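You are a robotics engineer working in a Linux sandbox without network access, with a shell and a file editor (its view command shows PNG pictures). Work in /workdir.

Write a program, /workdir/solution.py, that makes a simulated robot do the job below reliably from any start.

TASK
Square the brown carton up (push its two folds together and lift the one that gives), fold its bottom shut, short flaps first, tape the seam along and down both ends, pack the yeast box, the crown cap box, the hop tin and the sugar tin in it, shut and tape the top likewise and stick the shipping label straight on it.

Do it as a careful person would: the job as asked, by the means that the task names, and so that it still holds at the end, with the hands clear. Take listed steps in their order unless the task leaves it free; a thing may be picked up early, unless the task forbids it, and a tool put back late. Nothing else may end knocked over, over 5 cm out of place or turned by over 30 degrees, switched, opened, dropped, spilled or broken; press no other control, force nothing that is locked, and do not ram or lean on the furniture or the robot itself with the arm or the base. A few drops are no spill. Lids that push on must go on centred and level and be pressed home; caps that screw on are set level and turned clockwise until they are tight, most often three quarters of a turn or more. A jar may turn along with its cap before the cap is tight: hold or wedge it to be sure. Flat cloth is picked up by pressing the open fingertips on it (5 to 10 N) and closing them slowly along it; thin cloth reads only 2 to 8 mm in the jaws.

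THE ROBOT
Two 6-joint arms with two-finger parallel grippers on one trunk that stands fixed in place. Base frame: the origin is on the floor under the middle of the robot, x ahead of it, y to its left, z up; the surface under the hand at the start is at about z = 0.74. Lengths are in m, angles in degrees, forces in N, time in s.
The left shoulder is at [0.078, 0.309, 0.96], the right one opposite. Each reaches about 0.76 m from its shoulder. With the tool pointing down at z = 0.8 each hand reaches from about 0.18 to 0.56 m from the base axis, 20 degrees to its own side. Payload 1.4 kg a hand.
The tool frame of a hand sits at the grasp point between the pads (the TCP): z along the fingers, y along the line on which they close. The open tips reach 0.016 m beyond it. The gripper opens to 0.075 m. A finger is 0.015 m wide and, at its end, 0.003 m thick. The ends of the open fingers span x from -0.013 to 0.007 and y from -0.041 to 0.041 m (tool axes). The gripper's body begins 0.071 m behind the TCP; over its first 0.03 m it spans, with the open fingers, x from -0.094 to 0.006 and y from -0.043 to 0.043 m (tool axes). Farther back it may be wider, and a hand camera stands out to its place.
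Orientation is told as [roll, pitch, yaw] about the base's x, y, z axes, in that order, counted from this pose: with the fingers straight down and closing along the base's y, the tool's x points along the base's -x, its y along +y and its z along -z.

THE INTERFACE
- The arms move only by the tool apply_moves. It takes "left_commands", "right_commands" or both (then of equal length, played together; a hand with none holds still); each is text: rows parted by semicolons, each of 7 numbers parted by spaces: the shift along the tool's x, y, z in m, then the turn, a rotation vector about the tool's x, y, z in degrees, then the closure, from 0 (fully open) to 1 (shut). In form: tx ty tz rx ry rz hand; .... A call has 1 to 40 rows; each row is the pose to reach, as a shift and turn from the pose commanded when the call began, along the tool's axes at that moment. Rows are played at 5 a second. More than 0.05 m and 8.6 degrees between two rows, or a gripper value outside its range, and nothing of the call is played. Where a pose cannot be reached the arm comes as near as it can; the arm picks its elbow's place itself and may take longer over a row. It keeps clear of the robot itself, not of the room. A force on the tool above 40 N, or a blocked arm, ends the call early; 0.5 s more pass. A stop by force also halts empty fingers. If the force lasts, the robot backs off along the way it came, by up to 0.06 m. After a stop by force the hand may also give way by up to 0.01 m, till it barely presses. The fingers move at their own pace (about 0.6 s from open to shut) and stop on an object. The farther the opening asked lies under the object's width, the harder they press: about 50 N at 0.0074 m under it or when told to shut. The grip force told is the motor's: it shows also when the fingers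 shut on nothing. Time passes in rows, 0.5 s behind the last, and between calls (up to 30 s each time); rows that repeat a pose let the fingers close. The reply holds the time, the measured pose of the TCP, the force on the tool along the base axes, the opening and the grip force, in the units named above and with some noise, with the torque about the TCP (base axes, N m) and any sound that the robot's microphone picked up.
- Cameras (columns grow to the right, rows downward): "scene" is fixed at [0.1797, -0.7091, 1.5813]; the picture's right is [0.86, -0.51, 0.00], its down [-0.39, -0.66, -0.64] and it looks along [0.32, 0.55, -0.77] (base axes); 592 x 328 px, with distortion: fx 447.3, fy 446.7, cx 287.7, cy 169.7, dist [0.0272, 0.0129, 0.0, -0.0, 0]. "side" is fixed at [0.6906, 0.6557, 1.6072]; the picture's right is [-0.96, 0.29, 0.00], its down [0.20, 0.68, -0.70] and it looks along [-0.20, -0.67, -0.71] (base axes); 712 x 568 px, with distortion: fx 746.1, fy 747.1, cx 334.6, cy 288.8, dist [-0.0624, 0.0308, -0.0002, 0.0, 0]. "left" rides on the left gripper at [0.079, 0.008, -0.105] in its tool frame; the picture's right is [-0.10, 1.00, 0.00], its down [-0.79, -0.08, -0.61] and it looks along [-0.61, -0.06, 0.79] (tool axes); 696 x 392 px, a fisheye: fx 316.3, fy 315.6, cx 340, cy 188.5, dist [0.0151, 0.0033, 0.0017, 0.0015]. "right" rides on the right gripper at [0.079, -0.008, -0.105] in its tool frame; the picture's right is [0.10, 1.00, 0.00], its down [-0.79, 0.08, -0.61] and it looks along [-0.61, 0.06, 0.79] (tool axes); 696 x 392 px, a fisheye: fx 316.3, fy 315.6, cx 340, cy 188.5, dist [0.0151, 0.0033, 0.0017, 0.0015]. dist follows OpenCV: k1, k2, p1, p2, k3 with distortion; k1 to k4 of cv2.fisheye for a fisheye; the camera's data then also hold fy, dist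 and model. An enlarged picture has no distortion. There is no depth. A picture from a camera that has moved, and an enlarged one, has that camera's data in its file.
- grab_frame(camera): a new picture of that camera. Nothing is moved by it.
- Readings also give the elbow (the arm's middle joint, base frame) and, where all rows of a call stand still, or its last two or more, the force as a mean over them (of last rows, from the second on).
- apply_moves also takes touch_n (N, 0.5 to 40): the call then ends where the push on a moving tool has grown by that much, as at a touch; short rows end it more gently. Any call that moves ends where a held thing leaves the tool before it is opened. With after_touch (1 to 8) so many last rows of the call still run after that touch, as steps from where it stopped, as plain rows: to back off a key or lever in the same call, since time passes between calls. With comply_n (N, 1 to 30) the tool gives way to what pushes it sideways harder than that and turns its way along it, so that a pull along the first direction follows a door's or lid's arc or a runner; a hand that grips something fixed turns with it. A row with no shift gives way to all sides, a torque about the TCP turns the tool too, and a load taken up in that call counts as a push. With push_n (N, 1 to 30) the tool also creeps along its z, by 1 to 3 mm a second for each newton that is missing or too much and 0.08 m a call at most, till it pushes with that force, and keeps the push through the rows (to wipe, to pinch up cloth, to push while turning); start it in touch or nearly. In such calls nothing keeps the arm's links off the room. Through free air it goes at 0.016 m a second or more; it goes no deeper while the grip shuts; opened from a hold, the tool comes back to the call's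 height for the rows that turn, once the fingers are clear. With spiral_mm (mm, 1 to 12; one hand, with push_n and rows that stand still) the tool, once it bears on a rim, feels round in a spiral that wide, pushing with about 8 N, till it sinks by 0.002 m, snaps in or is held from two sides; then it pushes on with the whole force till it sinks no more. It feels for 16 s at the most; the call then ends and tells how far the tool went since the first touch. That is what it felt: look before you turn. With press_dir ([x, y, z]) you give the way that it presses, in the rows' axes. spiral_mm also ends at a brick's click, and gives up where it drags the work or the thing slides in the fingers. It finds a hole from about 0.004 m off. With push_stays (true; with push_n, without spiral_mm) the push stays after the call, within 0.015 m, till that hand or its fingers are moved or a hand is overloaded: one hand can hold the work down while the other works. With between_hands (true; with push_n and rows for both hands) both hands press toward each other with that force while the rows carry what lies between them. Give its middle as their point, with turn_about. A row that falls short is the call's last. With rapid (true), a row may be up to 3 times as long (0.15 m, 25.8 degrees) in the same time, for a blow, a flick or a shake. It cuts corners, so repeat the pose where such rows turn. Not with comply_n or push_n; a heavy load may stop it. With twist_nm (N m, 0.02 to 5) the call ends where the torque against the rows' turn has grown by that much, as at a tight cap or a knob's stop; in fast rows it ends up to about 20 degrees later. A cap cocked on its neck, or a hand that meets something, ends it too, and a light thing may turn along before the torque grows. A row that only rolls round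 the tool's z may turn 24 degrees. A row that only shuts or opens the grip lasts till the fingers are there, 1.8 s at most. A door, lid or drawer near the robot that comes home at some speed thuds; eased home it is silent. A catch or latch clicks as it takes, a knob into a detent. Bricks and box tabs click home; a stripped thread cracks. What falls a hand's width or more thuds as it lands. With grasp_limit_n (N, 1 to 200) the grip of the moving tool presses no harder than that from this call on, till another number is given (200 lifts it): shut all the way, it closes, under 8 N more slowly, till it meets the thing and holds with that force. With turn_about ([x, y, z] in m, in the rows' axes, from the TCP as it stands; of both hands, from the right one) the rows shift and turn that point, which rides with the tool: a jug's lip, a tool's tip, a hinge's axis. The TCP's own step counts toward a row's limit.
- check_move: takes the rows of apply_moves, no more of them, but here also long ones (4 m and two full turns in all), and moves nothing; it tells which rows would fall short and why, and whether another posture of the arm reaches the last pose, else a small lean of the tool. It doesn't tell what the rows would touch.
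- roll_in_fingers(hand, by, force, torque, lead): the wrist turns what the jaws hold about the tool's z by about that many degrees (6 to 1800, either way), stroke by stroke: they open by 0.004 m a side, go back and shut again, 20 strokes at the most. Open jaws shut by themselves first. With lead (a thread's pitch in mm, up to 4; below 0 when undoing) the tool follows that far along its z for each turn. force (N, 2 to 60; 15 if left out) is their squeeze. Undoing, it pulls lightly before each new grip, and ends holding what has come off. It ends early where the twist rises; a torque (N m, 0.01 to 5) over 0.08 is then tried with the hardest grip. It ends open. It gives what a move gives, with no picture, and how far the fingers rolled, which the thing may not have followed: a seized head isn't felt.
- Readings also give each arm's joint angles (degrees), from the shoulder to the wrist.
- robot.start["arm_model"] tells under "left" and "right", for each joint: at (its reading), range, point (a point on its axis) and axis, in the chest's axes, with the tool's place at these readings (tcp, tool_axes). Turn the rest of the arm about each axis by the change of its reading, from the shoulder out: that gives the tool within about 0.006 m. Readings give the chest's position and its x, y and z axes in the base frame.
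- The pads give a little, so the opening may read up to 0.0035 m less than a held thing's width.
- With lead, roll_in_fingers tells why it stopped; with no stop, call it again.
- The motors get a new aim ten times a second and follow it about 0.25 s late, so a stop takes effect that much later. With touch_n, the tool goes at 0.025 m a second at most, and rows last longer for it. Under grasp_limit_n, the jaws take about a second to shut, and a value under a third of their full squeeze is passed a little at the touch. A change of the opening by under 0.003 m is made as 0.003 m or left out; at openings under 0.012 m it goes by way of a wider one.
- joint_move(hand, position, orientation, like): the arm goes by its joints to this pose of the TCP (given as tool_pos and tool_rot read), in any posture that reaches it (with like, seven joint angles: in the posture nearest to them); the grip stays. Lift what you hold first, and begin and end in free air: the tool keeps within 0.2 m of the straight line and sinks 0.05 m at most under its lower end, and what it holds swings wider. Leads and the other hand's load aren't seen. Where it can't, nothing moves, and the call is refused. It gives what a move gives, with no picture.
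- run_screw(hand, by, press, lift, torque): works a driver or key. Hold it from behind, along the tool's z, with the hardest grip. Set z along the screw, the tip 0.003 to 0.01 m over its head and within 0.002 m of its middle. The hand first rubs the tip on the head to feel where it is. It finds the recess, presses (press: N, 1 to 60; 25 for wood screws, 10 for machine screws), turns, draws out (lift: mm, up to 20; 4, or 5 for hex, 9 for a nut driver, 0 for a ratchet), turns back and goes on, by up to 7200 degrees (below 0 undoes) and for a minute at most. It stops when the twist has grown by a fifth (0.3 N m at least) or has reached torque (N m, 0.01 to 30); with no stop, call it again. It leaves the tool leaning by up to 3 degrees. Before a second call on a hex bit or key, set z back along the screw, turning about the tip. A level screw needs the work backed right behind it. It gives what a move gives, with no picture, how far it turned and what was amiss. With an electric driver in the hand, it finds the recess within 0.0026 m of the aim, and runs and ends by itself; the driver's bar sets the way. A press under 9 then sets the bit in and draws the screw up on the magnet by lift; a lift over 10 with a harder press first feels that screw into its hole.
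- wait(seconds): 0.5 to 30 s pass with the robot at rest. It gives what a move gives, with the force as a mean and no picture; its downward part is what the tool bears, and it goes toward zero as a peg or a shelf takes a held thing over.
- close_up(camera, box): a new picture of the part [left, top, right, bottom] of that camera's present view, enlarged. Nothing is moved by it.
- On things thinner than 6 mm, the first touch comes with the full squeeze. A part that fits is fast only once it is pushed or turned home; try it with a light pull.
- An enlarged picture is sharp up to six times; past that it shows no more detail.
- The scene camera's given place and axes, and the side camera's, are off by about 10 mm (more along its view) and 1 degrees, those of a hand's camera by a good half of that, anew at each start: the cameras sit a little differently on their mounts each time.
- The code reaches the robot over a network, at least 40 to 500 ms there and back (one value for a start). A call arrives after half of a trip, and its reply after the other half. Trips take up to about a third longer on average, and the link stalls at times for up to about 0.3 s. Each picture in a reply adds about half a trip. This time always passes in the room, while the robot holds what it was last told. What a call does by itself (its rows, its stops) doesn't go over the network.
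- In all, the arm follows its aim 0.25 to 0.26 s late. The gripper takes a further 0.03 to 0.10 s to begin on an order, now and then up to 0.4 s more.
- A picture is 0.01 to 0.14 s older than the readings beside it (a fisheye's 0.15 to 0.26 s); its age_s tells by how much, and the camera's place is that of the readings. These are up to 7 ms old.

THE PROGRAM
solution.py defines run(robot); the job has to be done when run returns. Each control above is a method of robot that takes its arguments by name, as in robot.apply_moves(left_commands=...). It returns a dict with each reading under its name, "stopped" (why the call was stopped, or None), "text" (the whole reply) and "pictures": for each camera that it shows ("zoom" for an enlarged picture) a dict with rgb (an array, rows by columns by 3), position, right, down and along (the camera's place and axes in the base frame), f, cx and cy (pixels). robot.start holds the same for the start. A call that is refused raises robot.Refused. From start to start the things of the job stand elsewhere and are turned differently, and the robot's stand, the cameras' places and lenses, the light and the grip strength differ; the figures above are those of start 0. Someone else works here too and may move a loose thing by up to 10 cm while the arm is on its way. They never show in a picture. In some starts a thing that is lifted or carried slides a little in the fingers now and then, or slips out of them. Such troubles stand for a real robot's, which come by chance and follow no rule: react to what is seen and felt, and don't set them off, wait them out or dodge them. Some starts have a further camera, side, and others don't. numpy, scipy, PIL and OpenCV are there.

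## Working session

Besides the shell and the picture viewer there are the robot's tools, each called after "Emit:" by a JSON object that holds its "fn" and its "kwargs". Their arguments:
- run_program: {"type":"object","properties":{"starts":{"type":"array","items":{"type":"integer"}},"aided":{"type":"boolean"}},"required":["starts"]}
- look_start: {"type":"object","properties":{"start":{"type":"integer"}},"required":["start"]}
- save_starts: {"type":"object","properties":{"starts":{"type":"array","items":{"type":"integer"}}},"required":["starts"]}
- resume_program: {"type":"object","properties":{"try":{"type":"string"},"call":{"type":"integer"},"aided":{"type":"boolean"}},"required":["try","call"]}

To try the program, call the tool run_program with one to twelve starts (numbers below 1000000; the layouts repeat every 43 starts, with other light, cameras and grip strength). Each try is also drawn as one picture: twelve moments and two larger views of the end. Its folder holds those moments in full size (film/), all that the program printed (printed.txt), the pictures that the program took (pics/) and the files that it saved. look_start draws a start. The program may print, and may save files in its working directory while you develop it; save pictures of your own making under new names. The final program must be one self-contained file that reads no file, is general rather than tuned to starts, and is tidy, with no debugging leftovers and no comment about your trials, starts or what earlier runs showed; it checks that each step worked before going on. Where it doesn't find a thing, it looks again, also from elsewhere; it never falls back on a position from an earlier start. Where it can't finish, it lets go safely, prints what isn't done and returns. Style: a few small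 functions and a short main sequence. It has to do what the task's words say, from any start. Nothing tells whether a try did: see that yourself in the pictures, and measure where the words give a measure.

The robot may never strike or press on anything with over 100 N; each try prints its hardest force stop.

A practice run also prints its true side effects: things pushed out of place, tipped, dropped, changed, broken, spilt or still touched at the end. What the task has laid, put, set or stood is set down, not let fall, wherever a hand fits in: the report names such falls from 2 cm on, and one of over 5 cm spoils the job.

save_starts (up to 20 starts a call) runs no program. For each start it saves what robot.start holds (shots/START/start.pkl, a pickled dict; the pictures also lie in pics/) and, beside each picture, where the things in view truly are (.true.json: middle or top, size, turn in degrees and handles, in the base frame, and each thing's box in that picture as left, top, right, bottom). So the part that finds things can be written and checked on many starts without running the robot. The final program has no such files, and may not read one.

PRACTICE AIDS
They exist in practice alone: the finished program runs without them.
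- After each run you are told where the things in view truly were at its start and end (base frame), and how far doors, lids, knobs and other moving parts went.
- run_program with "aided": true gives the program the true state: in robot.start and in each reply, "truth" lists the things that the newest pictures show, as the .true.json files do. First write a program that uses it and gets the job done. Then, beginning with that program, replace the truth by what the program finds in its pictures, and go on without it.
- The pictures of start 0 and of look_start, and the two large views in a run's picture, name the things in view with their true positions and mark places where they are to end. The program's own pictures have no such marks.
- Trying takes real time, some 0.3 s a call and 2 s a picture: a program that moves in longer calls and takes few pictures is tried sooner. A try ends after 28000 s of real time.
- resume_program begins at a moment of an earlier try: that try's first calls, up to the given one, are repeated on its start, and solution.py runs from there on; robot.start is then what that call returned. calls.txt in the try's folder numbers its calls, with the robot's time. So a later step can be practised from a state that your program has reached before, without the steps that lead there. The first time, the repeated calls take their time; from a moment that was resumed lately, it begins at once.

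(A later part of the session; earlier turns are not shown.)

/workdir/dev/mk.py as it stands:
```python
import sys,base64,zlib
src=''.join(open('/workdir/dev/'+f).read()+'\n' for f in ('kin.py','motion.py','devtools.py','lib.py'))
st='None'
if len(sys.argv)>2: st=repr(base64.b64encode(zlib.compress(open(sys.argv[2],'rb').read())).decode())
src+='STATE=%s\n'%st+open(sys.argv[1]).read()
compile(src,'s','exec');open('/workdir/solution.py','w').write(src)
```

View /workdir/m.png

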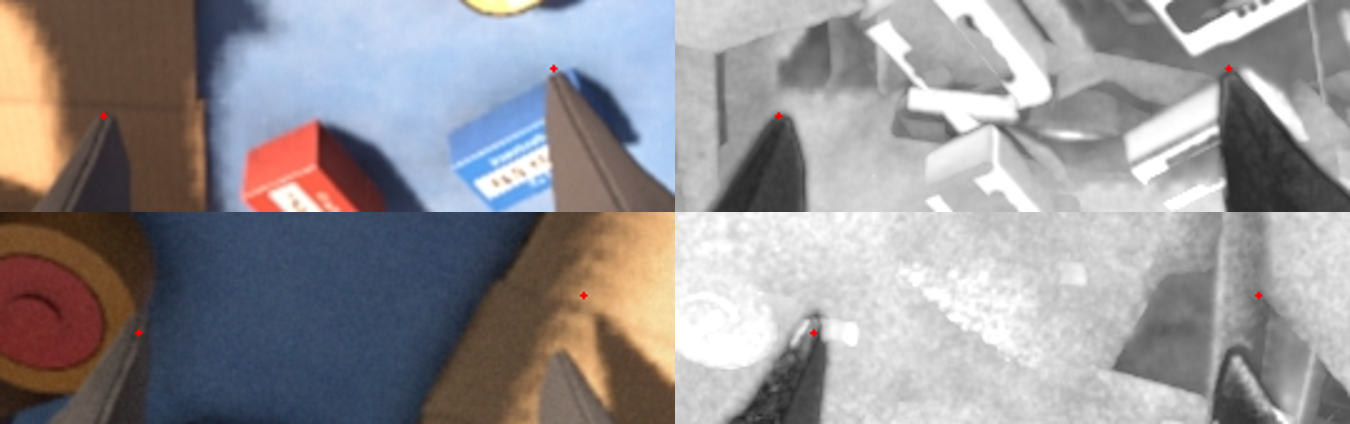

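```bash
cd /workdir && wc src/*.py && cat mk.py && cat src/a_core.py
```

```text
  218  1052 14004 src/a_core.py
  282  1206 19741 src/b_vision.py
   60   379  4551 src/c_survey.py
   69   417  5590 src/d_goods.py
   82   404  6294 src/e_square.py
   86   517  7513 src/f_flaps.py
  118   628  9006 src/g_tape.py
   62   266  4525 src/h_pack.py
   36   216  2482 src/y_main.py
   97   445  6710 src/z_dev.py
 1110  5530 80416 total
"""python3 mk.py [stop=N] [ck=path] [snaps=0] [x=extra.py] -> solution.py with the development harness"""
import sys,base64,zlib,glob
o=dict(a.split('=') for a in sys.argv[1:])
src=''.join(open(f).read()+'\n' for f in sorted(glob.glob('/workdir/src/[a-z]_*.py')))
src+='STATE=%r\nSTOP=%s\nSNAPS=%s\n'%(base64.b64encode(zlib.compress(open(o['ck'],'rb').read())).decode() if 'ck' in o else None,o.get('stop'),o.get('snaps',1))
if 'ck' in o:
    import os,numpy as np;from PIL import Image;N={};exec(src[:src.index('class View')],N)
    d=sorted(glob.glob('/workdir/runs/*_start'+o['ck'].split('_start')[1].split('/')[0].split('_')[0]+'/v001_*')+glob.glob('/workdir/runs/*_start'+o['ck'].split('_start')[1].split('/')[0].split('_')[0]+'/ck_00*'))[-1]
    src+='CASTS=%r\n'%{c:float(N['colour_cast'](dict(rgb=np.array(Image.open(os.path.dirname(d)+'/pics/000_%s.png'%c).convert('RGB'))))) for c in('left','right','scene')}
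src+='TRIES=%s\n'%o.get('tries',5)
if 'x' in o: src+=open(o['x']).read()
compile(src,'s','exec');open('/workdir/solution.py','w').write(src)
"""Square up a carton, tape its bottom, pack it, tape its top and label it, with two arms."""
import re
import time
from collections import namedtuple
from itertools import islice,product
import cv2
import numpy as np
from scipy import ndimage
from scipy.optimize import lsq_linear
from scipy.spatial.transform import Rotation

class Trouble(Exception):
    """A step did not come out as it should."""
def need(condition,what):
    if not condition: raise Trouble(what)

'## Poses'
TABLE=.74
DEG=np.pi/180
DOWN=np.diag((-1.,1.,-1.,1.))
def shift(x=0.,y=0.,z=0.):
    M=np.eye(4);M[:3,3]=x,y,z;return M
def turn(vector):
    """The turn by a rotation vector (radians)."""
    M=np.eye(4);M[:3,:3]=cv2.Rodrigues(np.asarray(vector,float))[0];return M
def rx(degrees): return turn((degrees*DEG,0,0))
def ry(degrees): return turn((0,degrees*DEG,0))
def rz(degrees): return turn((0,0,degrees*DEG))
def rotvec(M): return Rotation.from_matrix(M[:3,:3]).as_rotvec()
def axes(x,y,z):
    M=np.eye(4);M[:3,:3]=np.array((x,y,z),float).T;return M
def inv(M): return np.linalg.inv(M)
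def nudge(d): return shift(*d[:3])@turn(d[3:6])
def move(M,points): return np.asarray(points,float)@M[:3,:3].T+M[:3,3]
def unit(v): return np.asarray(v,float)/np.linalg.norm(v,axis=-1,keepdims=True)
def cos(degrees): return np.cos(np.multiply(degrees,DEG))
def sin(degrees): return np.sin(np.multiply(degrees,DEG))
def wrap(degrees,period=360): return (degrees+period/2)%period-period/2
def spot(x,y,heading=0.):
    """A frame on the table."""
    return shift(x,y,TABLE)@rz(heading)
def heading(M): return np.arctan2(M[1,0],M[0,0])/DEG
def placed(point,M):
    """The axes of M, at another point."""
    return shift(*(point-M[:3,3]))@M
def raised(M,z): return shift(z=z)@M
def between(A,B,t): return placed(A[:3,3]+t*(B[:3,3]-A[:3,3]),A@turn(t*rotvec(inv(A)@B)))
def apart(A,B): return np.array((np.linalg.norm(A[:3,3]-B[:3,3]),np.linalg.norm(rotvec(inv(A)@B))/DEG))
def tip(point,M,at=(0,0,.016)):
    """The tool pose with the axes of M that has its point `at` (the fingertips) on `point`."""
    return placed(point-M[:3,:3]@at,M)
def leaning(lean_x,lean_y,yaw=0):
    """Tool axes for a hand that stands off its tips by these angles along x and y; the jaws close along y, turned by yaw."""
    z=-unit((np.tan(lean_x*DEG),np.tan(lean_y*DEG),1));x=unit(np.cross(rz(yaw)[:3,1],z))
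    return axes(x,np.cross(z,x),z)

'## The arms'
LIMITS=DEG*np.array(((-148,173),(-88,118),(2,175),(-88,88),(2,178),(-118,118)))
'# With the elbow straighter than this, its friction reads as a great force.'
STRETCHED=33
UPPER,FORE,CRANK,WRIST,HAND=.264,.2523,.2404,.074,np.array((.044,0,.1664))
SERVO=1/np.array((80,80,80,12,12,12))
FLEX=DEG*np.array((.07,.07,.07,.35,.35,.35))
'# What the readings miss: six joint offsets, the place and turn of the camera on its mount, and of the arm on its stand.'
ERROR_MEAN=np.r_[DEG*np.array((0,.3,.1,0,0,0)),np.zeros(6),0,0,-.002,0,-1.1*DEG,0]
ERROR_SPREAD=np.r_[DEG*np.array((.2,.4,.4,2.5,2,4.5)),.003,.005,.009,[.6*DEG]*3,.011,.007,.003,[.35*DEG]*3]
def shoulder(side): return np.array((.06,.3*side,.96))
def chain(side,q):
    """The tool's pose at the joint angles q, and a point and an axis for each joint."""
    base=turn((0,0,-side*q[0]));out,across,up=base[:3,:3].T;points=[shoulder(side),shoulder(side)+.02*out]
    for length,a in((UPPER,q[1]),(FORE,q[1]+q[2]-CRANK),(WRIST,q[1:4].sum())): points.append(points[-1]+length*(np.sin(a)*out+np.cos(a)*up))
    M=base@turn((0,q[1:4].sum()-np.pi,0))@DOWN@turn((side*(np.pi/2-q[4]),0,0));fifth=-side*M[:3,0];M=M@turn((0,0,-side*q[5]))
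    return placed(points[4]+M[:3,:3]@HAND,M),np.array(points+points[4:]),np.array((-side*up,across,across,across,fifth,-side*M[:3,2]))
def solve(side,M):
    """The joint angles for a tool pose, whatever the joints' limits."""
    x,y,z=M[:3,:3].T;w=M[:3,3]-M[:3,:3]@HAND-shoulder(side);bearing=np.arctan2(w[1],w[0]);c,s=np.cos(bearing),np.sin(bearing)
    pitch=np.arctan2(-z[2],z[0]*c+z[1]*s);r=np.hypot(w[0],w[1])-.02-WRIST*np.cos(pitch);h=w[2]+WRIST*np.sin(pitch)
    bend=np.arccos(np.clip((r*r+h*h-UPPER**2-FORE**2)/(2*UPPER*FORE),-1,1))
    second=np.arctan2(r,h)-np.arctan2(FORE*np.sin(bend),UPPER+FORE*np.cos(bend));x0=-np.array((np.sin(pitch)*c,np.sin(pitch)*s,np.cos(pitch)))
    return np.array((-side*bearing,second,bend+CRANK,wrap(pitch-second-bend-CRANK+np.pi/2,2*np.pi),np.arccos(np.clip(side*(z[0]*s-z[1]*c),-1,1)),side*np.arctan2(x0@y,x0@x)))
def sag(side,q):
    """How far the joints give under the arm's own weight."""
    M,P,A=chain(side,q);masses=np.array(((P[1]+P[2])/2,(P[2]+P[3])/2,P[4]+.22*M[:3,2]))
    weight=np.array(((0,0,0),(12,12,5),(0,12,5),(0,0,5),(0,0,5),(0,0,5)));lever=weight@masses-weight.sum(1)[:,None]*P
    return FLEX*(lever[:,0]*A[:,1]-lever[:,1]*A[:,0])
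class Arm:
    """One arm. Its poses are true ones; `order` turns them into poses as the robot reads them. After a stop its aim is `astray`, known only roughly."""
    astray=False
    def __init__(self,name,side,start):
        self.name,self.side,self.closure=name,side,0.
        self.read(start);self.sent=self.reading;self.mount=inv(self.reading)@stated_pose(start['pictures'][name]);self.correct(ERROR_MEAN)
    def read(self,reply):
        turned=Rotation.from_euler('xyz',reply[self.name+'_tool_rot'],degrees=True)
        self.reading=shift(*reply[self.name+'_tool_pos'])@turn(turned.as_rotvec())@DOWN
        self.q=DEG*np.delete(reply[self.name+'_joint angles'],2);self.gap=reply[self.name+'_finger_gap']
    def correct(self,errors):
        self.errors=errors;self.base=shift(*shoulder(self.side))@nudge(errors[12:])@shift(*-shoulder(self.side))
    def true(self,q): return self.base@chain(self.side,q+self.errors[:6]+sag(self.side,q))[0]
    def camera(self,q): return self.true(q)@self.mount@nudge(self.errors[6:12])
    @property
    def pose(self): return self.true(self.q)
    @property
    def aim(self): return self.true(solve(self.side,self.sent))
    def ease(self,*poses,wrist=12):
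        """By how many degrees the tightest joint stays within its range at these poses; the wrist should stay that far from its end."""
        q=np.array([solve(self.side,inv(self.base)@M) for M in poses])-self.errors[:6]
        low=np.maximum(LIMITS[:,0],DEG*np.array((-90,-90,STRETCHED+2,-90,wrist,-120)))
        return min((q-low).min(),(np.minimum(LIMITS[:,1],168*DEG)-q).min())/DEG
    def joints(self,M):
        """The motors' angles for the pose M; at a joint's limit the hand keeps its place and turns a little."""
        M=inv(self.base)@M;q=solve(self.side,M);slack=self.errors[:6]+sag(self.side,q);q=q-slack
        low,high=LIMITS[:,0]+2*DEG,LIMITS[:,1]-2*DEG;low[2]=STRETCHED*DEG
        for _ in range(12):
            q=np.clip(q,low,high);now,P,A=chain(self.side,q+slack);miss=np.r_[M[:3,3]-now[:3,3],.04*rotvec(M@inv(now))]
            if miss@miss<1e-8: break
            step=lsq_linear(np.c_[np.cross(A,now[:3,3]-P),.04*A].T,miss,(np.maximum(low-q,-.2),np.minimum(high-q,.2)),'bvls').x;q=q+step
            if abs(step).max()<.002: break
        return np.clip(q,low,high)
    def order(self,M): return chain(self.side,self.joints(M))[0]
    def within(self,M):
        """The pose M (as read), or the nearest one that the joints allow."""
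        q=solve(self.side,M)
        return M if np.all((q>LIMITS[:,0]+DEG)&(q<LIMITS[:,1]-DEG)) else self.order(self.true(q))
    def loaded(self,M,force,at=None,*more):
        """The pose to aim at so that the soft arm stands at M while it exerts forces at points (the fingertips if none is given)."""
        q=self.joints(M);_,P,A=chain(self.side,q);loads=[(force,move(M,(0,0,.012)) if at is None else at),*more]
        return self.true(q+(SERVO+FLEX)*sum(np.cross(A,point-P)@np.asarray(f,float) for f,point in loads))
    def waypoints(self,way):
        """A way as a list of (pose as read, closure)."""
        points=[(self.sent,self.closure)]
        for point in way:
            M,closure=point if isinstance(point,tuple) else (point,None)
            points.append((points[-1][0] if M is None else self.order(M),points[-1][1] if closure is None else closure))
        return points[1:]
    def line(self,A,B):
        """Poses (as read) along the straight way from A to B; wide turns go the way that the joints allow."""
        if apart(A,B)[1]<50: return [A,B]
        a,b=solve(self.side,A),solve(self.side,B)
        return [A,*(placed(between(A,B,t)[:3,3],chain(self.side,a+t*(b-a))[0]) for t in np.arange(1,8)/8),B]
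def along(line,t):
    i=min(int(t*(len(line)-1)),len(line)-2);return between(line[i],line[i+1],t*(len(line)-1)-i)
def paced(lines,speed,spin):
    """Rows along each arm's line, equally many for all, and none longer than a row may be."""
    seconds=max((apart(A,B)*(len(line)-1)/(speed,spin)).max() for line in lines.values() for A,B in zip(line,line[1:]))
    count=max(1,int(np.ceil(5*seconds-.01)))
    for _ in range(4):
        rows={arm:[arm.within(along(line,(k+1)/count)) for k in range(count)] for arm,line in lines.items()}
        excess=max((apart(A,B)/(.049,8.5)).max() for arm,way in rows.items() for A,B in zip([lines[arm][0],*way],way))
        if excess<=1: break
        count=int(count*excess)+1
    return rows
def bridged(last,rows):
    """The rows that follow the poses `last`, with steps split where they are too long; each comes with the number of the row that it leads to."""
    for number,row in enumerate(rows,1):
        count=int(max((apart(A,B)/(.0495,8.55)).max() for A,(B,_) in zip(last,row)))+1
        for k in range(count): yield number,[(between(A,B,(k+1)/count),closure) for A,(B,closure) in zip(last,row)]
        last=[M for M,_ in row]
class Body:
    """The robot's two arms and its cameras."""
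    def __init__(self,robot):
        self.robot=robot;self.arms=self.left,self.right=Arm('left',1,robot.start),Arm('right',-1,robot.start)
        self.scene=stated_pose(robot.start['pictures']['scene']);self.heard=[]
        self.casts={name:colour_cast(picture) for name,picture in robot.start['pictures'].items()}
    def grip(self,arm,limit=200):
        """Shut a hand; gives the width of what it holds."""
        self.go({arm:(None,1)},hold=2 if limit==200 else 5,grasp_limit_n=limit);return arm.gap
    def note(self,reply):
        for arm in self.arms: arm.read(reply)
        self.heard+=re.findall(r'\w+',' '.join(re.findall(r'heard: (.*)',reply['text'])))
        return reply
    def wait(self,seconds): self.note(self.robot.wait(seconds=seconds))
    def call(self,control,**arguments):
        """Use a control that moves the arms. A refusal is trouble, and the arms may have moved all the same."""
        try: return self.note(getattr(self.robot,control)(**arguments))
        except self.robot.Refused as refusal:
            self.wait(.5)
            for arm in self.arms: arm.sent,arm.astray=arm.reading,True
            raise Trouble(refusal) from refusal
    def play(self,tracks,**options):
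        """Send rows of (pose as read, closure) for one arm or both; tells how many were played. A stop is trouble."""
        for arm,rows in tracks.items():
            steps=[(inv(arm.sent)@M,closure) for M,closure in rows]
            options[arm.name+'_commands']=';'.join(' '.join('%.5f'%v for v in(*D[:3,3],*rotvec(D)/DEG,c)) for D,c in steps)
        reply=self.call('apply_moves',**options);last=re.search(r'(?:stopped in|the arm can:) row (\d+)',reply['text'])
        played=int(last[1]) if last else len(steps)
        for arm,rows in tracks.items(): arm.sent,arm.closure=rows[played-1]
        for arm in self.arms:
            short=re.search(arm.name+r' hand out of reach.*?short by ([\d.]+) m and ([\d.]+)',reply['text'])
            if short: arm.sent=placed((arm.reading if float(short[1])>.004 else arm.sent)[:3,3],arm.reading if float(short[2])>2 else arm.sent)
            if reply['stopped']: arm.sent=arm.reading
            arm.astray|=bool(short or reply['stopped'])
        need(not reply['stopped'],reply['stopped']);return played
    def jump(self,arm,M):
        """Move through free air by the joints, which also puts the arm's aim right."""
        M=arm.order(M);turned=Rotation.from_rotvec(rotvec(M@DOWN)).as_euler('xyz',degrees=True)
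        self.call('joint_move',hand=arm.name,position=M[:3,3].tolist(),orientation=turned.tolist());arm.sent,arm.astray=M,False
    def go(self,ways,speed=.22,spin=40,hold=0,**options):
        """Move arms through waypoints, in step. A waypoint is a pose or (pose, closure); None stands for no change."""
        ways={arm:way if isinstance(way,list) else [way] for arm,way in ways.items()};count=max(map(len,ways.values()))
        ways={arm:arm.waypoints(way+way[-1:]*(count-len(way))+[None]*hold) for arm,way in ways.items()}
        tracks={arm:[(arm.sent,arm.closure)] for arm in ways}
        for points in zip(*ways.values()):
            steps=paced({arm:arm.line(tracks[arm][-1][0],M) for arm,(M,_) in zip(ways,points)},speed,spin)
            for arm,(_,closure) in zip(ways,points): tracks[arm]+=[(M,closure) for M in steps[arm]]
        rows=list(zip(*tracks.values()))[1:]
        '# A row that is out of reach ends its call; the next call goes on behind that row.'
        while rows:
            numbers,call=zip(*islice(bridged([arm.sent for arm in ways],rows),40))
            rows=rows[numbers[self.play(dict(zip(ways,zip(*call))),**options)-1]:]
    def look(self,*cameras):
        """New pictures from the named cameras (all, if none is named), placed where they truly are."""
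        views=[]
        '# The pictures lag behind the readings, so the arms first come to rest.'
        time.sleep(.4)
        for name in cameras or('left','right','scene'):
            picture=self.robot.grab_frame(camera=name)['pictures'][name];arm={'left':self.left,'right':self.right}.get(name)
            q=arm and solve(arm.side,stated_pose(picture)@inv(arm.mount));views.append(View(picture,self.casts[name],arm.camera(q) if arm else self.scene,arm,q))
        return views
```

```bash
cd /workdir && cat src/b_vision.py src/c_survey.py
```

```text
'## Seeing'
def stated_pose(picture):
    u,_,v=np.linalg.svd(np.c_[picture['right'],picture['down'],picture['along']])
    return shift(*picture['position'])@axes(*(u@v).T)
def above(values,limit,soft=.02):
    """A soft test: 0 well under the limit, 1 well over it."""
    return np.clip((values-limit)/(2*soft)+.5,0,1)
def tones(picture):
    """The warmth, the greenness and the sum of the colours, for each pixel."""
    red,green,blue=cv2.split(cv2.GaussianBlur(picture['rgb'].astype(np.float32),(0,0),.7));total=red+green+blue+20
    return(red-blue)/total,(green-(red+blue)/2)/total,total
def colour_cast(picture):
    """How much too warm a camera shows things, by the blue table."""
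    warm,_,total=tones(picture);warm=warm[total>150]
    return np.clip(np.median(warm[warm<np.percentile(warm,6)+.06])+.16,-.06,.06)
class View:
    """A picture with its camera."""
    def __init__(self,picture,cast,pose,arm=None,q=None):
        self.pose,self.arm,self.q=pose,arm,q;self.inks={}
        self.focal=np.array((picture['f'],picture.get('fy',picture['f'])));self.middle=np.array((picture['cx'],picture['cy']))
        self.lens,self.fisheye=picture.get('dist',(0,0)),picture.get('model')=='fisheye'
        warm,green,total=tones(picture);warm-=cast*total/(total+20)
        exposure=np.median(np.append(total[(warm<-.08)&(total>150)],320))/.42
        self.tones=warm,green,total/np.float32(np.clip(exposure,550,1000))
    def project(self,points,pose=None):
        x,y,z=np.moveaxis(move(inv(self.pose if pose is None else pose),points),-1,0);k=self.lens
        if self.fisheye:
            r=np.hypot(x,y)+1e-12;t=np.arctan2(r,z);scale=t*np.polyval((*k[3::-1],1),t*t)/r
        else:
            z=np.maximum(z,1e-3);scale=np.polyval((k[1],k[0],1),np.minimum((x*x+y*y)/z**2,2))/z
        return np.stack((scale*x,scale*y),-1)*self.focal+self.middle
    def ink(self,colour):
        """How much each pixel looks like that material, from 0 to 1."""
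        if colour not in self.inks: self.inks[colour]=np.float32(COLOURS[colour](*self.tones))
        return self.inks[colour]
    def pick(self,colour,pixels):
        u,v=np.float32(np.moveaxis(np.atleast_2d(pixels.reshape(len(pixels),-1,2)),-1,0))
        return cv2.remap(self.ink(colour),u,v,cv2.INTER_LINEAR).reshape(pixels.shape[:-1])
    def see(self,colour,points): return self.pick(colour,self.project(points))
def white(warm,green,light): return above(.085,abs(warm-.02))*above(.05,abs(green))*above(light,.42,.08)
'# Materials by warmth, greenness and lightness.'
COLOURS={
    'warmth':lambda w,g,l:w,
    'table':lambda w,g,l:above(-.055,w,.035)*above(w,-.245)*above(.04,g),
    'card':lambda w,g,l:above(w,.075,.035)*above(g,-.045,.015)*above(.035,g,.01),
    'tape':lambda w,g,l:above(w,.245)*above(g,-.05,.015)*above(.03,g,.01),
    'red':lambda w,g,l:above(w,.1)*above(-.065,g),
    'green':lambda w,g,l:above(g,.06),
    'yellow':lambda w,g,l:above(w,.22)*above(g,.02,.01),
    'blue':lambda w,g,l:above(-.245,w),
    'bluish':lambda w,g,l:above(-.08,w),
    'paper':lambda w,g,l:white(w,g,l)*above(l,.6,.1),
    'grey':lambda w,g,l:above(.55,l,.1)*above(.08,abs(w))*above(.05,abs(g)),
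    'gun':lambda w,g,l:above(w,.1,.04)*above(.03,g),
    'vivid':lambda w,g,l:above(w,.2,.05),
    'dull':lambda w,g,l:above(.2,w,.05),
    'room':lambda w,g,l:above(l,.16,.03)*np.maximum(above(.045,abs(w))*above(.04,abs(g)),above(w,0)*above(-.05,g,.01)),
    'thing':lambda w,g,l:np.maximum.reduce((white(w,g,l),above(-.245,w),above(g,.06),above(w,.1)))}
def blocks(*parts):
    """A shape made of blocks, each given as (pose, half sizes)."""
    return np.array([pose for pose,_ in parts]),np.array([half for _,half in parts])
def drum(pose,radius,half_height,step=30): return [(pose@rz(a),(radius*(1+cos(step/2))/2,radius*sin(step/2),half_height)) for a in range(0,180,step)]
def on_shape(shape,which,where):
    poses,half=shape;return np.einsum('nij,nj->ni',poses[which,:3,:3],where*half[which])+poses[which,:3,3]
def depth(eye,points,shape):
    """For the ray from the eye through each point: where it meets the shape, as a share of the way to the point (inf: nowhere)."""
    poses,half=shape;start=np.einsum('mi,mij->mj',eye-poses[:,:3,3],poses[:,:3,:3]);way=np.einsum('ni,mij->nmj',points-eye,poses[:,:3,:3])+1e-12
    a,b=(-half-start)/way,(half-start)/way;enter=np.minimum(a,b).max(2)
    return np.where((enter<np.maximum(a,b).min(2))&(enter>0),enter,np.inf).min(1)
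def outline(eye,shape,step=.006):
    """Points on the shape's outline as seen from the eye: their block, their place on it (in half sizes) and the way outward."""
    which,where,outward=[],[],[]
    for k,(pose,half) in enumerate(zip(*shape)):
        e=move(inv(pose),eye)
        for a,i,j in np.ndindex(3,2,2):
            corner=np.roll((0.,2*i-1,2*j-1),a);count=int(2*half[a]/step)
            if count and(corner*e>half).sum()==1:
                normal=unit(np.cross(np.eye(3)[a],corner*half-e));which+=[k]*count
                where+=list(corner+np.outer((np.arange(count)+.5)*2/count-1,np.eye(3)[a]))
                outward+=[pose[:3,:3]@normal*np.sign(normal@(corner*half))]*count
    which,where=np.array(which),np.array(where);points=on_shape(shape,which,where)
    outward=np.array(outward)*np.linalg.norm(points-eye,axis=1)[:,None]
    free=np.all([np.isinf(depth(eye,points+angle*outward,shape)) for angle in(3e-4,.006,.012)],0)
    return which[free],where[free],outward[free]
class Edges:
    """Where a view shows a shape's outline: the steps from the `inner` material to an `outer` one within `reach` pixels."""
    def __init__(self,view,shape,inner,outer,reach):
        which,where,outward=outline(view.pose[:3,3],shape);points=on_shape(shape,which,where);pixels=view.project(points)
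        normal=unit(view.project(points+1e-3*outward)-pixels);t=np.arange(-reach-4,reach+4.1,.5);rays=pixels[:,None]+t[:,None]*normal[:,None]
        inside,outside=view.pick(inner,rays),sum(view.pick(colour,rays) for colour in outer)
        before,after=(ndimage.uniform_filter1d(ink,5,axis=1) for ink in(inside,outside));strength=np.minimum(before[:,2:-14],after[:,14:-2])
        best=(strength-.15*abs(t[8:-8])/reach).argmax(1);rows=np.arange(len(best));found=strength[rows,best]>.6
        window=(inside-outside)[rows[:,None],best[:,None]+np.arange(17)];offset=t[best+8]+.25*window.sum(1)
        self.doubts=np.sum(~found&((after[:,len(t)//2-6]>.6)&(after[:,len(t)//2+6]>.6)|(before[:,len(t)//2+6]>.6)))
        self.view,self.which,self.where,self.normal=view,which[found],where[found],normal[found];self.pixels=(pixels+offset[:,None]*normal)[found]
        self.slack=2+.0012*view.focal[0]/np.linalg.norm(points[found]-view.pose[:3,3],axis=1)
    def misses(self,shape,pose=None):
        return((self.view.project(on_shape(shape,self.which,self.where),pose)-self.pixels)*self.normal).sum(1)
def adjust(misses,x,mean,spread,scale,rounds=3):
    """Robust least squares for the values x, with a prior on each; gives them and how uncertain they are."""
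    for _ in range(rounds):
        miss=misses(x);slope=np.array([misses(x+1e-4*step)-miss for step in np.diag(spread)]).T/1e-4
        weight=1/(1+(miss/scale)**2)/(2*scale)**2;cover=np.linalg.inv(slope.T*weight@slope+np.eye(len(x)))
        x=x-spread*(cover@(slope.T@(weight*miss)+(x-mean)/spread))
    return x,spread*np.sqrt(np.diag(cover))
def fit(views,model,guess,spread,inner,outer=('table',),reaches=(24,12,6,3)):
    """Fit the values of a model to its outline in the views: the values, how uncertain each is, and the share of the outline that agrees."""
    x=mean=np.array(guess,float)
    for reach in reaches:
        shape=model(x);edges=[Edges(view,shape,inner,outer,reach) for view in views]
        def misses(x):
            shape=model(x);return np.concatenate([e.misses(shape) for e in edges])
        x,unsure=adjust(misses,x,mean,np.array(spread,float),reach/3)
    close=abs(misses(x))<np.concatenate([e.slack for e in edges])
    return x,unsure,close.sum()/(len(close)+sum(e.doubts for e in edges)+8)
def grid(xs,ys,headings):
    return np.array(np.meshgrid(xs,ys,headings,indexing='ij')).reshape(3,-1).T
def spread_over(places,points):
    """Points given in a thing's frame on the table, for each of its places (x, y, heading)."""
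    (x,y,a),(u,v,z)=places.T[:,:,None],np.asarray(points,float).T
    return np.stack(np.broadcast_arrays(x+u*cos(a)-v*sin(a),y+u*sin(a)+v*cos(a),z+TABLE),-1)
def likeness(views,places,marks):
    """How well each place (x, y, heading) suits a thing. A mark is (material, points in the thing's frame that show it)."""
    scores=[]
    for part in np.array_split(places,len(places)//4000+1):
        points=[spread_over(part,points) for _,points in marks]
        scores.append(np.mean([np.prod([view.see(mark[0],p).mean(1) for mark,p in zip(marks,points)],0)**.5 for view in views],0))
    return np.concatenate(scores)
def likeliest(views,places,marks,count=6):
    """A few distinct places that suit a thing best."""
    scores=likeness(views,places,marks);found=[]
    while len(found)<count and scores.max()>0:
        found.append(places[scores.argmax()]);scores[np.all(abs(places-found[-1])<(.025,.025,25),1)]=0
    return found
def ring(half_x,half_y,z,count=4):
    """Points round a rectangle."""
    t=np.arange(count)*2/count-1
    return [(k*half_x*u,k*half_y*v,z) for k in(1,-1) for u,v in(*zip(t,[-1]*count),*zip([1]*count,t))]
Table=namedtuple('Table','near far left')
def table_edges(views):
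    """The near and the far x of the free table top ahead of the robot, and the y of its left edge."""
    xs,ys=np.arange(.12,.9,.005),np.arange(-.05,.7,.005);points=spread_over(grid(xs,ys,0),[(0,0,0)]).reshape(len(xs),len(ys),3)
    blue,card,other=(np.sum([view.see(colour,points) for view in views],0) for colour in('table','card','room'));ahead=ys<.25
    near=xs[np.argmax(blue[:,ahead].sum(1)>other[:,ahead].sum(1))];taken=np.mean((other>blue+card)[:,ahead],1)
    band=(xs>near+.03)&(xs<near+.3);beyond=(blue[band].sum(0)<other[band].sum(0))&(ys>.3)
    return Table(near,xs[np.cumsum((.4-taken)*(xs>near+.3)).argmax()],min(ys[beyond],default=ys[-1]))

'## The things'
class Thing:
    """Something on the table. Its values are x, y, heading and whatever else its shape depends on."""
    inner,outer,reaches,spread,period='thing',('table',),(12,6,3),(.01,.01,12),360
    values=grip=None
    @property
    def frame(self): return spot(*self.values[:3])
    def find(self,views,table=None):
        """Measure it in the views; if it is not where it was, search near by or, if it is given, the whole table. Tells how well it was seen, 0 if not."""
        def measure(guess):
            values,unsure,agree=fit(views,self.shape,guess,self.spread,self.inner,self.outer,self.reaches)
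            agree*=unsure[:2].max()<.004 and unsure[2]<3
            return agree*likeness(views,values[None,:3],self.marks())[0],agree,values
        known=self.values is not None;found=[measure(self.values)] if known else []
        if not known or found[0][1]<.7 or found[0][0]<.03:
            near=np.arange(-.14,.141,.01);places=self.zone(table) if table else self.values[:3]+grid(near,near,self.turns)
            found+=[measure(np.r_[place,self.rest()]) for place in likeliest(views,places,self.marks())]
        score,agree,values=max(found,key=lambda f:f[0],default=(0,0,None))
        if agree<.35 or score<.015: return 0
        self.values=values;return agree
    def rest(self): return ()
class Good(Thing):
    """A box or, if its sides are equal, a tin."""
    released=False
    def __init__(self,name,colour,half):
        self.name,self.colour,self.half,self.tin=name,colour,half,half[0]==half[1]
        self.turns=[0] if self.tin else np.arange(-80,90,20);self.spread=(.01,.01,.01 if self.tin else 15);self.period=180
    def zone(self,table): return grid(np.arange(table.near+.01,table.far+.06,.012),np.arange(-.3,table.left,.012),self.turns)
    def shape(self,values):
        middle=spot(*values)@shift(z=self.half[2])
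        return blocks(*drum(middle,*self.half[1:])) if self.tin else blocks((middle,self.half))
    def marks(self):
        x,y,z=self.half;k=.7 if self.tin else .85
        return(self.colour,ring(k*x,k*y,z,2)+ring(k*x,k*y,2*z,2)),('thing',[(u*x,0,2*z) for u in(-.6,-.3,0,.3,.6)]),('table',ring(x+.015,y+.015,0,2))
class Gun(Thing):
    """The tape gun, lying on its side. Its origin is the middle of the roller, z the roller's axis; the handle lies along -x."""
    name,inner,reaches,spread,turns='tape gun','gun',(14,7,3),(.02,.02,10),np.arange(-30,31,10)
    LYING,ROLL,WEIGHT,MIDDLE=shift(z=.029),shift(-.104,.056),4.,(-.11,.04,0)
    home=None
    def zone(self,table): return grid(np.arange(table.near+.05,table.far+.1,.015),np.arange(-.75,-.2,.015),np.arange(-40,110,10))
    def shape(self,values):
        frame=spot(*values)@self.LYING;return blocks((frame@shift(-.2315,.029),(.0625,.011,.015)),*drum(frame@self.ROLL@rz(-values[2]),.053,.024))
    def marks(self):
        roll=[(-.104+.044*cos(a),.056+.044*sin(a),.053) for a in range(0,360,45)]
        return('red',[(u,.029,.044) for u in np.linspace(-.28,-.18,6)]+[(-.104,.056,.055)]*3),('tape',roll)
class Label(Thing):
    """The label on its feeder; x points away from its free end."""
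    name,inner,outer,turns='label','paper',('grey','table'),np.arange(-30,31,10)
    HEIGHT,HALF=.075,(.057,.038,.0002)
    def zone(self,table): return grid(np.arange(table.near+.1,table.far+.1,.012),np.arange(-.6,-.1,.012),np.arange(-50,51,10))
    def shape(self,values): return blocks((spot(*values)@shift(z=self.HEIGHT),self.HALF))
    def feeder(self): return blocks((self.frame@shift(.027,0,self.HEIGHT/2),(.06,.06,self.HEIGHT/2)),(self.frame@shift(z=self.HEIGHT/2),(*self.HALF[:2],self.HEIGHT/2)))
    def marks(self):
        rim=[(u,v,self.HEIGHT) for u in(-.015,.02,.055) for v in(-.048,.048)]+[(.07,v,self.HEIGHT) for v in(-.03,0,.03)]
        return('paper',ring(.048,.03,self.HEIGHT,3)),('grey',rim),*[('table',ring(.12,.1,0,3))]*2
FLAP,SHORT_HINGE,LONG_HINGE=.0855,.0468,.0507
'# How the carton rests: the pose of its middle (x along the long walls, z toward the flaps being worked on) over its place on the table.'
FLAT=shift(z=.007)@axes((0,1,0),(0,0,1),(1,0,0))
BOTTOM_UP,TOP_DOWN,ON_END,UPRIGHT=shift(z=.136),shift(z=.136)@ry(180),shift(z=.124)@ry(-90),shift(z=.053)
class Carton(Thing):
    """Its further values are the angle between its walls and the folds of the flaps being worked on, in the order -y, +x, +y, -x.

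    A flap seen edge-on is measured badly, so the values keep the folds as they were made, and `folds` holds them as last seen."""
    name,inner,outer,reaches,turns='carton','card',('table','room'),(28,14,7,3),np.arange(-30,31,7.5)
    stance,other_flaps,turning=FLAT,0,False
    @property
    def spread(self): return(.02,.02,8,*[.01]*5) if self.stance is FLAT else(.02,.02,8,8,12,12,12,12)
    @property
    def height(self): return self.stance[2,3]+LONG_HINGE+.002
    def rest(self): return(2,0,0,0,0) if self.values is None else self.values[3:]
    @property
    def top(self): return self.frame@shift(z=self.height)
    def zone(self,table=None):
        headings=np.arange(-45,46,7.5) if self.stance is FLAT else np.arange(-90,90,12)+self.values[2]
        return grid(np.arange(.25,.65,.02),np.arange(-.45,.35,.02),headings)
    def find(self,views,table=None):
        """As for any thing; but while it is being stood up or turned over, it may have come to rest in another stance."""
        stance,values=self.stance,self.values;found=[(super().find(views,table),self.stance,self.values)]
        if found[0][0]<.55:
            for other,guess in self.other_stances(stance,values):
                self.stance,self.values=other,guess;found.append((super().find(views,table)-.1,other,self.values))
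        agree,self.stance,self.values=max(found,key=lambda f:f[0])
        self.folds,self.values=self.values[4:],np.r_[self.values[:4],values[4:]];return agree
    def other_stances(self,stance,values):
        if stance is BOTTOM_UP and values[3]>160: return [(FLAT,np.r_[values[:2],0,2,0,0,0,0])]
        return [(other,values) for other in(TOP_DOWN,ON_END,UPRIGHT) if other is not stance and self.turning]
    def slant(self,shear):
        """The middle of the long wall on the +y side."""
        return .085*np.array((-cos(shear),sin(shear),0))
    def walls(self,values):
        """The frames in the middle of the four walls; y points inward."""
        frame,shear=spot(*values[:3])@self.stance,values[3];slant=self.slant(shear)
        return [frame@shift(*middle)@rz(facing)@shift(y=-.002) for middle,facing in((-slant,0),((.12,0,0),180-shear),(slant,180),((-.12,0,0),-shear))]
    def shape(self,values):
        parts=[]
        for wall,flap,(length,height) in zip(self.walls(values),values[4:],((.12,LONG_HINGE),(.085,SHORT_HINGE))*2):
            parts.append((wall,(length,.002,height)))
            parts+=[(wall@shift(z=k*height)@rx(-k*fold)@shift(z=k*FLAP/2),(length-.004,.002,FLAP/2)) for k,fold in((1,flap),(-1,self.other_flaps))]
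        return blocks(*parts)
    def marks(self):
        poses,half=shape=self.shape(np.r_[0,0,0,self.rest()]);which=np.repeat(np.arange(12),2)
        card=on_shape(shape,which,np.tile(((.7,0,.6),(-.7,0,-.6)),(12,1)))-(0,0,TABLE)
        return('card',card),('table',ring(*abs(card[:,:2]).max(0)+.055,0))
    def hinge(self,i):
        """The frame on the hinge of flap i: it folds toward y."""
        return self.walls(self.values)[i]@shift(z=SHORT_HINGE if i%2 else LONG_HINGE)

'## Calibration'
FINGERTIPS=np.array(((.005,-.039,.016),(.005,.039,.016)))
def fingertips(views):
    """The pixels of the open fingertips: the tops of what stays dark in all these views of a hand's camera."""
    colour=np.max([np.hypot(w,g)*(l>.1)+(l>.55) for w,g,l in(view.tones for view in views)],0);found=[]
    for u,v in np.int32(views[0].project(FINGERTIPS,views[0].arm.mount)):
        window=colour[v-50:v+80,u-60:u+60];parts=ndimage.label(ndimage.binary_opening(window<.08+np.percentile(window,5)/2))[0]
        need(parts[-1].any(),'the fingertips were not seen');y,x=np.nonzero(parts==np.bincount(parts[-1])[1:].argmax()+1);top=y<y.min()+4
        found.append((x[top].mean()+u-60,y[top].mean()+v-51.7))
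    return np.array(found)
def calibrate(body,views,carton):
    """Find what the readings miss, and where the flat carton lies, from views of it; gives the share of its outline that agrees."""
    stated=stated_pose(body.robot.start['pictures']['scene']);own={arm:[view for view in views if view.arm is arm] for arm in body.arms}
    tips={arm:fingertips(own[arm]) for arm in body.arms};place=likeliest(views,carton.zone(),carton.marks(),1)
    need(place,'the carton was not found')
    x=mean=np.r_[place[0],ERROR_MEAN,ERROR_MEAN,np.zeros(6)];spread=np.r_[.03,.03,8,ERROR_SPREAD,ERROR_SPREAD,.01,.01,.02,[DEG]*3]
    def assume(x):
        body.left.correct(x[3:21]);body.right.correct(x[21:39]);body.scene=stated@nudge(x[39:])
        for view in views: view.pose=view.arm.camera(view.q) if view.arm else body.scene
        carton.values=np.r_[x[:3],carton.rest()];return carton.shape(carton.values)
    def misses(x):
        shape=assume(x);fingers=[own[arm][0].project(FINGERTIPS,arm.mount@nudge(arm.errors[6:12]))-tips[arm] for arm in body.arms]
        return np.concatenate([e.misses(shape) for e in edges]+[np.ravel(fingers)]*10)
    for reach in(45,30,15,8,4):
        shape=assume(x);edges=[Edges(view,shape,'card',('table',),reach) for view in views]
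        x=adjust(misses,x,mean,spread,reach/3)[0]
    shape=assume(x);close=sum(np.sum(abs(e.misses(shape))<2) for e in edges)
    return close/(sum(len(e.which)+e.doubts for e in edges)+10)
'## Looking round'
'# Places (x, y, z) and turns (roll, pitch, yaw) of the left hand; the right hand mirrors them.'
SURVEY=((.27,.3,1.,0,-8,0),(.4,.3,.97,0,-10,0),(.36,.16,.89,-10,5,-25),(.33,.27,.89,-30,5,10),(.34,.28,.9,-15,-45,-75),(.31,.4,.9,20,-45,-60),(.27,.21,.9,35,-45,-45),(.27,.15,1.05,10,-15,-75))
WATCH=(.29,.26,1.07,20,-35,-75)
OVERLOOK=((.27,.3,1.02,0,-12,0),(.38,.36,1.,0,-18,15),(.36,.24,1.06,0,-28,-25),WATCH)
'# Points on the outside of an open hand, in its own frame.'
HAND_POINTS=[(x,k*y,z) for k in(1,-1) for x,y,z in((.007,.041,.016),(-.013,.041,.016),(.007,.047,-.02),(-.05,.047,-.025),(.006,.05,-.07),(-.094,.05,-.065),(.06,.015,-.095),(.1,.02,-.095),(.1,.02,-.13),(-.094,.04,-.17),(.005,.04,-.17))]
def mirrored(arm,x,y,z,roll,pitch,yaw): return shift(x,arm.side*y,z)@rz(arm.side*yaw)@ry(pitch)@rx(arm.side*roll)@DOWN
def distance(points,shape):
    """How far the nearest of the points is from the shape."""
    poses,half=shape;off=abs(np.einsum('nmi,mij->nmj',np.asarray(points)[:,None]-poses[:,:3,3],poses[:,:3,:3]))-half
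    return(np.linalg.norm(np.maximum(off,0),axis=2)+np.minimum(off.max(2),0)).min()
def joined(*shapes): return tuple(np.concatenate(part) for part in zip(*shapes))
class Job(Body):
    """The robot, and what it knows of the things on the table."""
    def __init__(self,robot):
        super().__init__(robot);self.carton,self.gun,self.label=Carton(),Gun(),Label();self.table=None
        self.goods=[Good('yeast box','blue',(.0425,.025,.015)),Good('crown cap box','red',(.04,.026,.02)),Good('hop tin','green',(.027,.027,.02)),Good('sugar tin','yellow',(.025,.025,.019))]
        self.loose=[self.carton,self.gun,self.label,*self.goods]
    def bench(self,x,y,heading=0):
        """A working place, shifted to suit the table's near and left edges."""
        return spot(x+np.clip(self.table.near-.29,-.03,.045),y+np.interp(self.table.left,(.38,.51,.56),(-.06,-.017,.008)),heading)
    def clutter(self,*but):
        """The robot's stand, the back of the table and all that lies on it, as one shape."""
        fixed=blocks((shift(self.table.far,0,TABLE)@ry(20)@shift(.1,0,.15),(.1,1,.15)),(shift(0,0,TABLE),(.178,1,.117)))
        return joined(fixed,*[thing.feeder() if thing is self.label else thing.shape(thing.values) for thing in self.loose if thing not in but])
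    def stayed(self,thing,*cameras):
        """Look at a thing again, with the named cameras first, and measure it; tells whether it is still about where it was."""
        was=thing.frame;need(thing.find(self.look(*cameras)) or thing.find(self.look()),f'the {thing.name} was not found again')
        return all(apart(was,thing.frame)<(.012,6))
    def hover(self,thing,ways,*cameras):
        """Take the hands to a thing, and follow it if it has been moved in the meantime."""
        for _ in range(4):
            self.go(ways(),hold=1)
            if self.stayed(thing,*cameras): return
        raise Trouble(f'the {thing.name} does not stay in its place')
    def watch(self,*arms):
        """Stand hands aside, with their cameras on the carton."""
        ways={arm:[mirrored(arm,*WATCH),(None,0)] for arm in arms or self.arms}
        if any(apart(arm.aim,way[0])[0]>.01 or arm.closure for arm,way in ways.items()): self.go(ways,hold=1)
        for arm,way in ways.items():
            if arm.astray: self.jump(arm,way[0])
    def inspect(self):
        """Stand both hands aside and measure the carton."""
        self.watch();self.stayed(self.carton);return self.carton
def look_round(job,postures):
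    views=[]
    for posture in postures:
        job.go({arm:(mirrored(arm,*posture),0) for arm in job.arms},hold=1);views+=job.look('left','right')
    return views+job.look('scene')
def find_all(job,views):
    """Find all loose things, each in the views of the hand on its side; gives those that were not seen."""
    far={thing:job.right if thing in job.goods else None if thing is job.carton else job.left for thing in job.loose}
    return [thing for thing in job.loose if not thing.find([view for view in views if not view.arm or view.arm is not far[thing]],job.table)]
def survey(job):
    """Look round with both hands, calibrate on the flat carton and find everything."""
    views=look_round(job,SURVEY);need(calibrate(job,views,job.carton)>.8,'the carton was not seen clearly')
    job.table=table_edges([view for view in views if view.arm])
    missing=find_all(job,views) and find_all(job,views+look_round(job,OVERLOOK))
    need(not missing,'not found: '+', '.join(thing.name for thing in missing))
```

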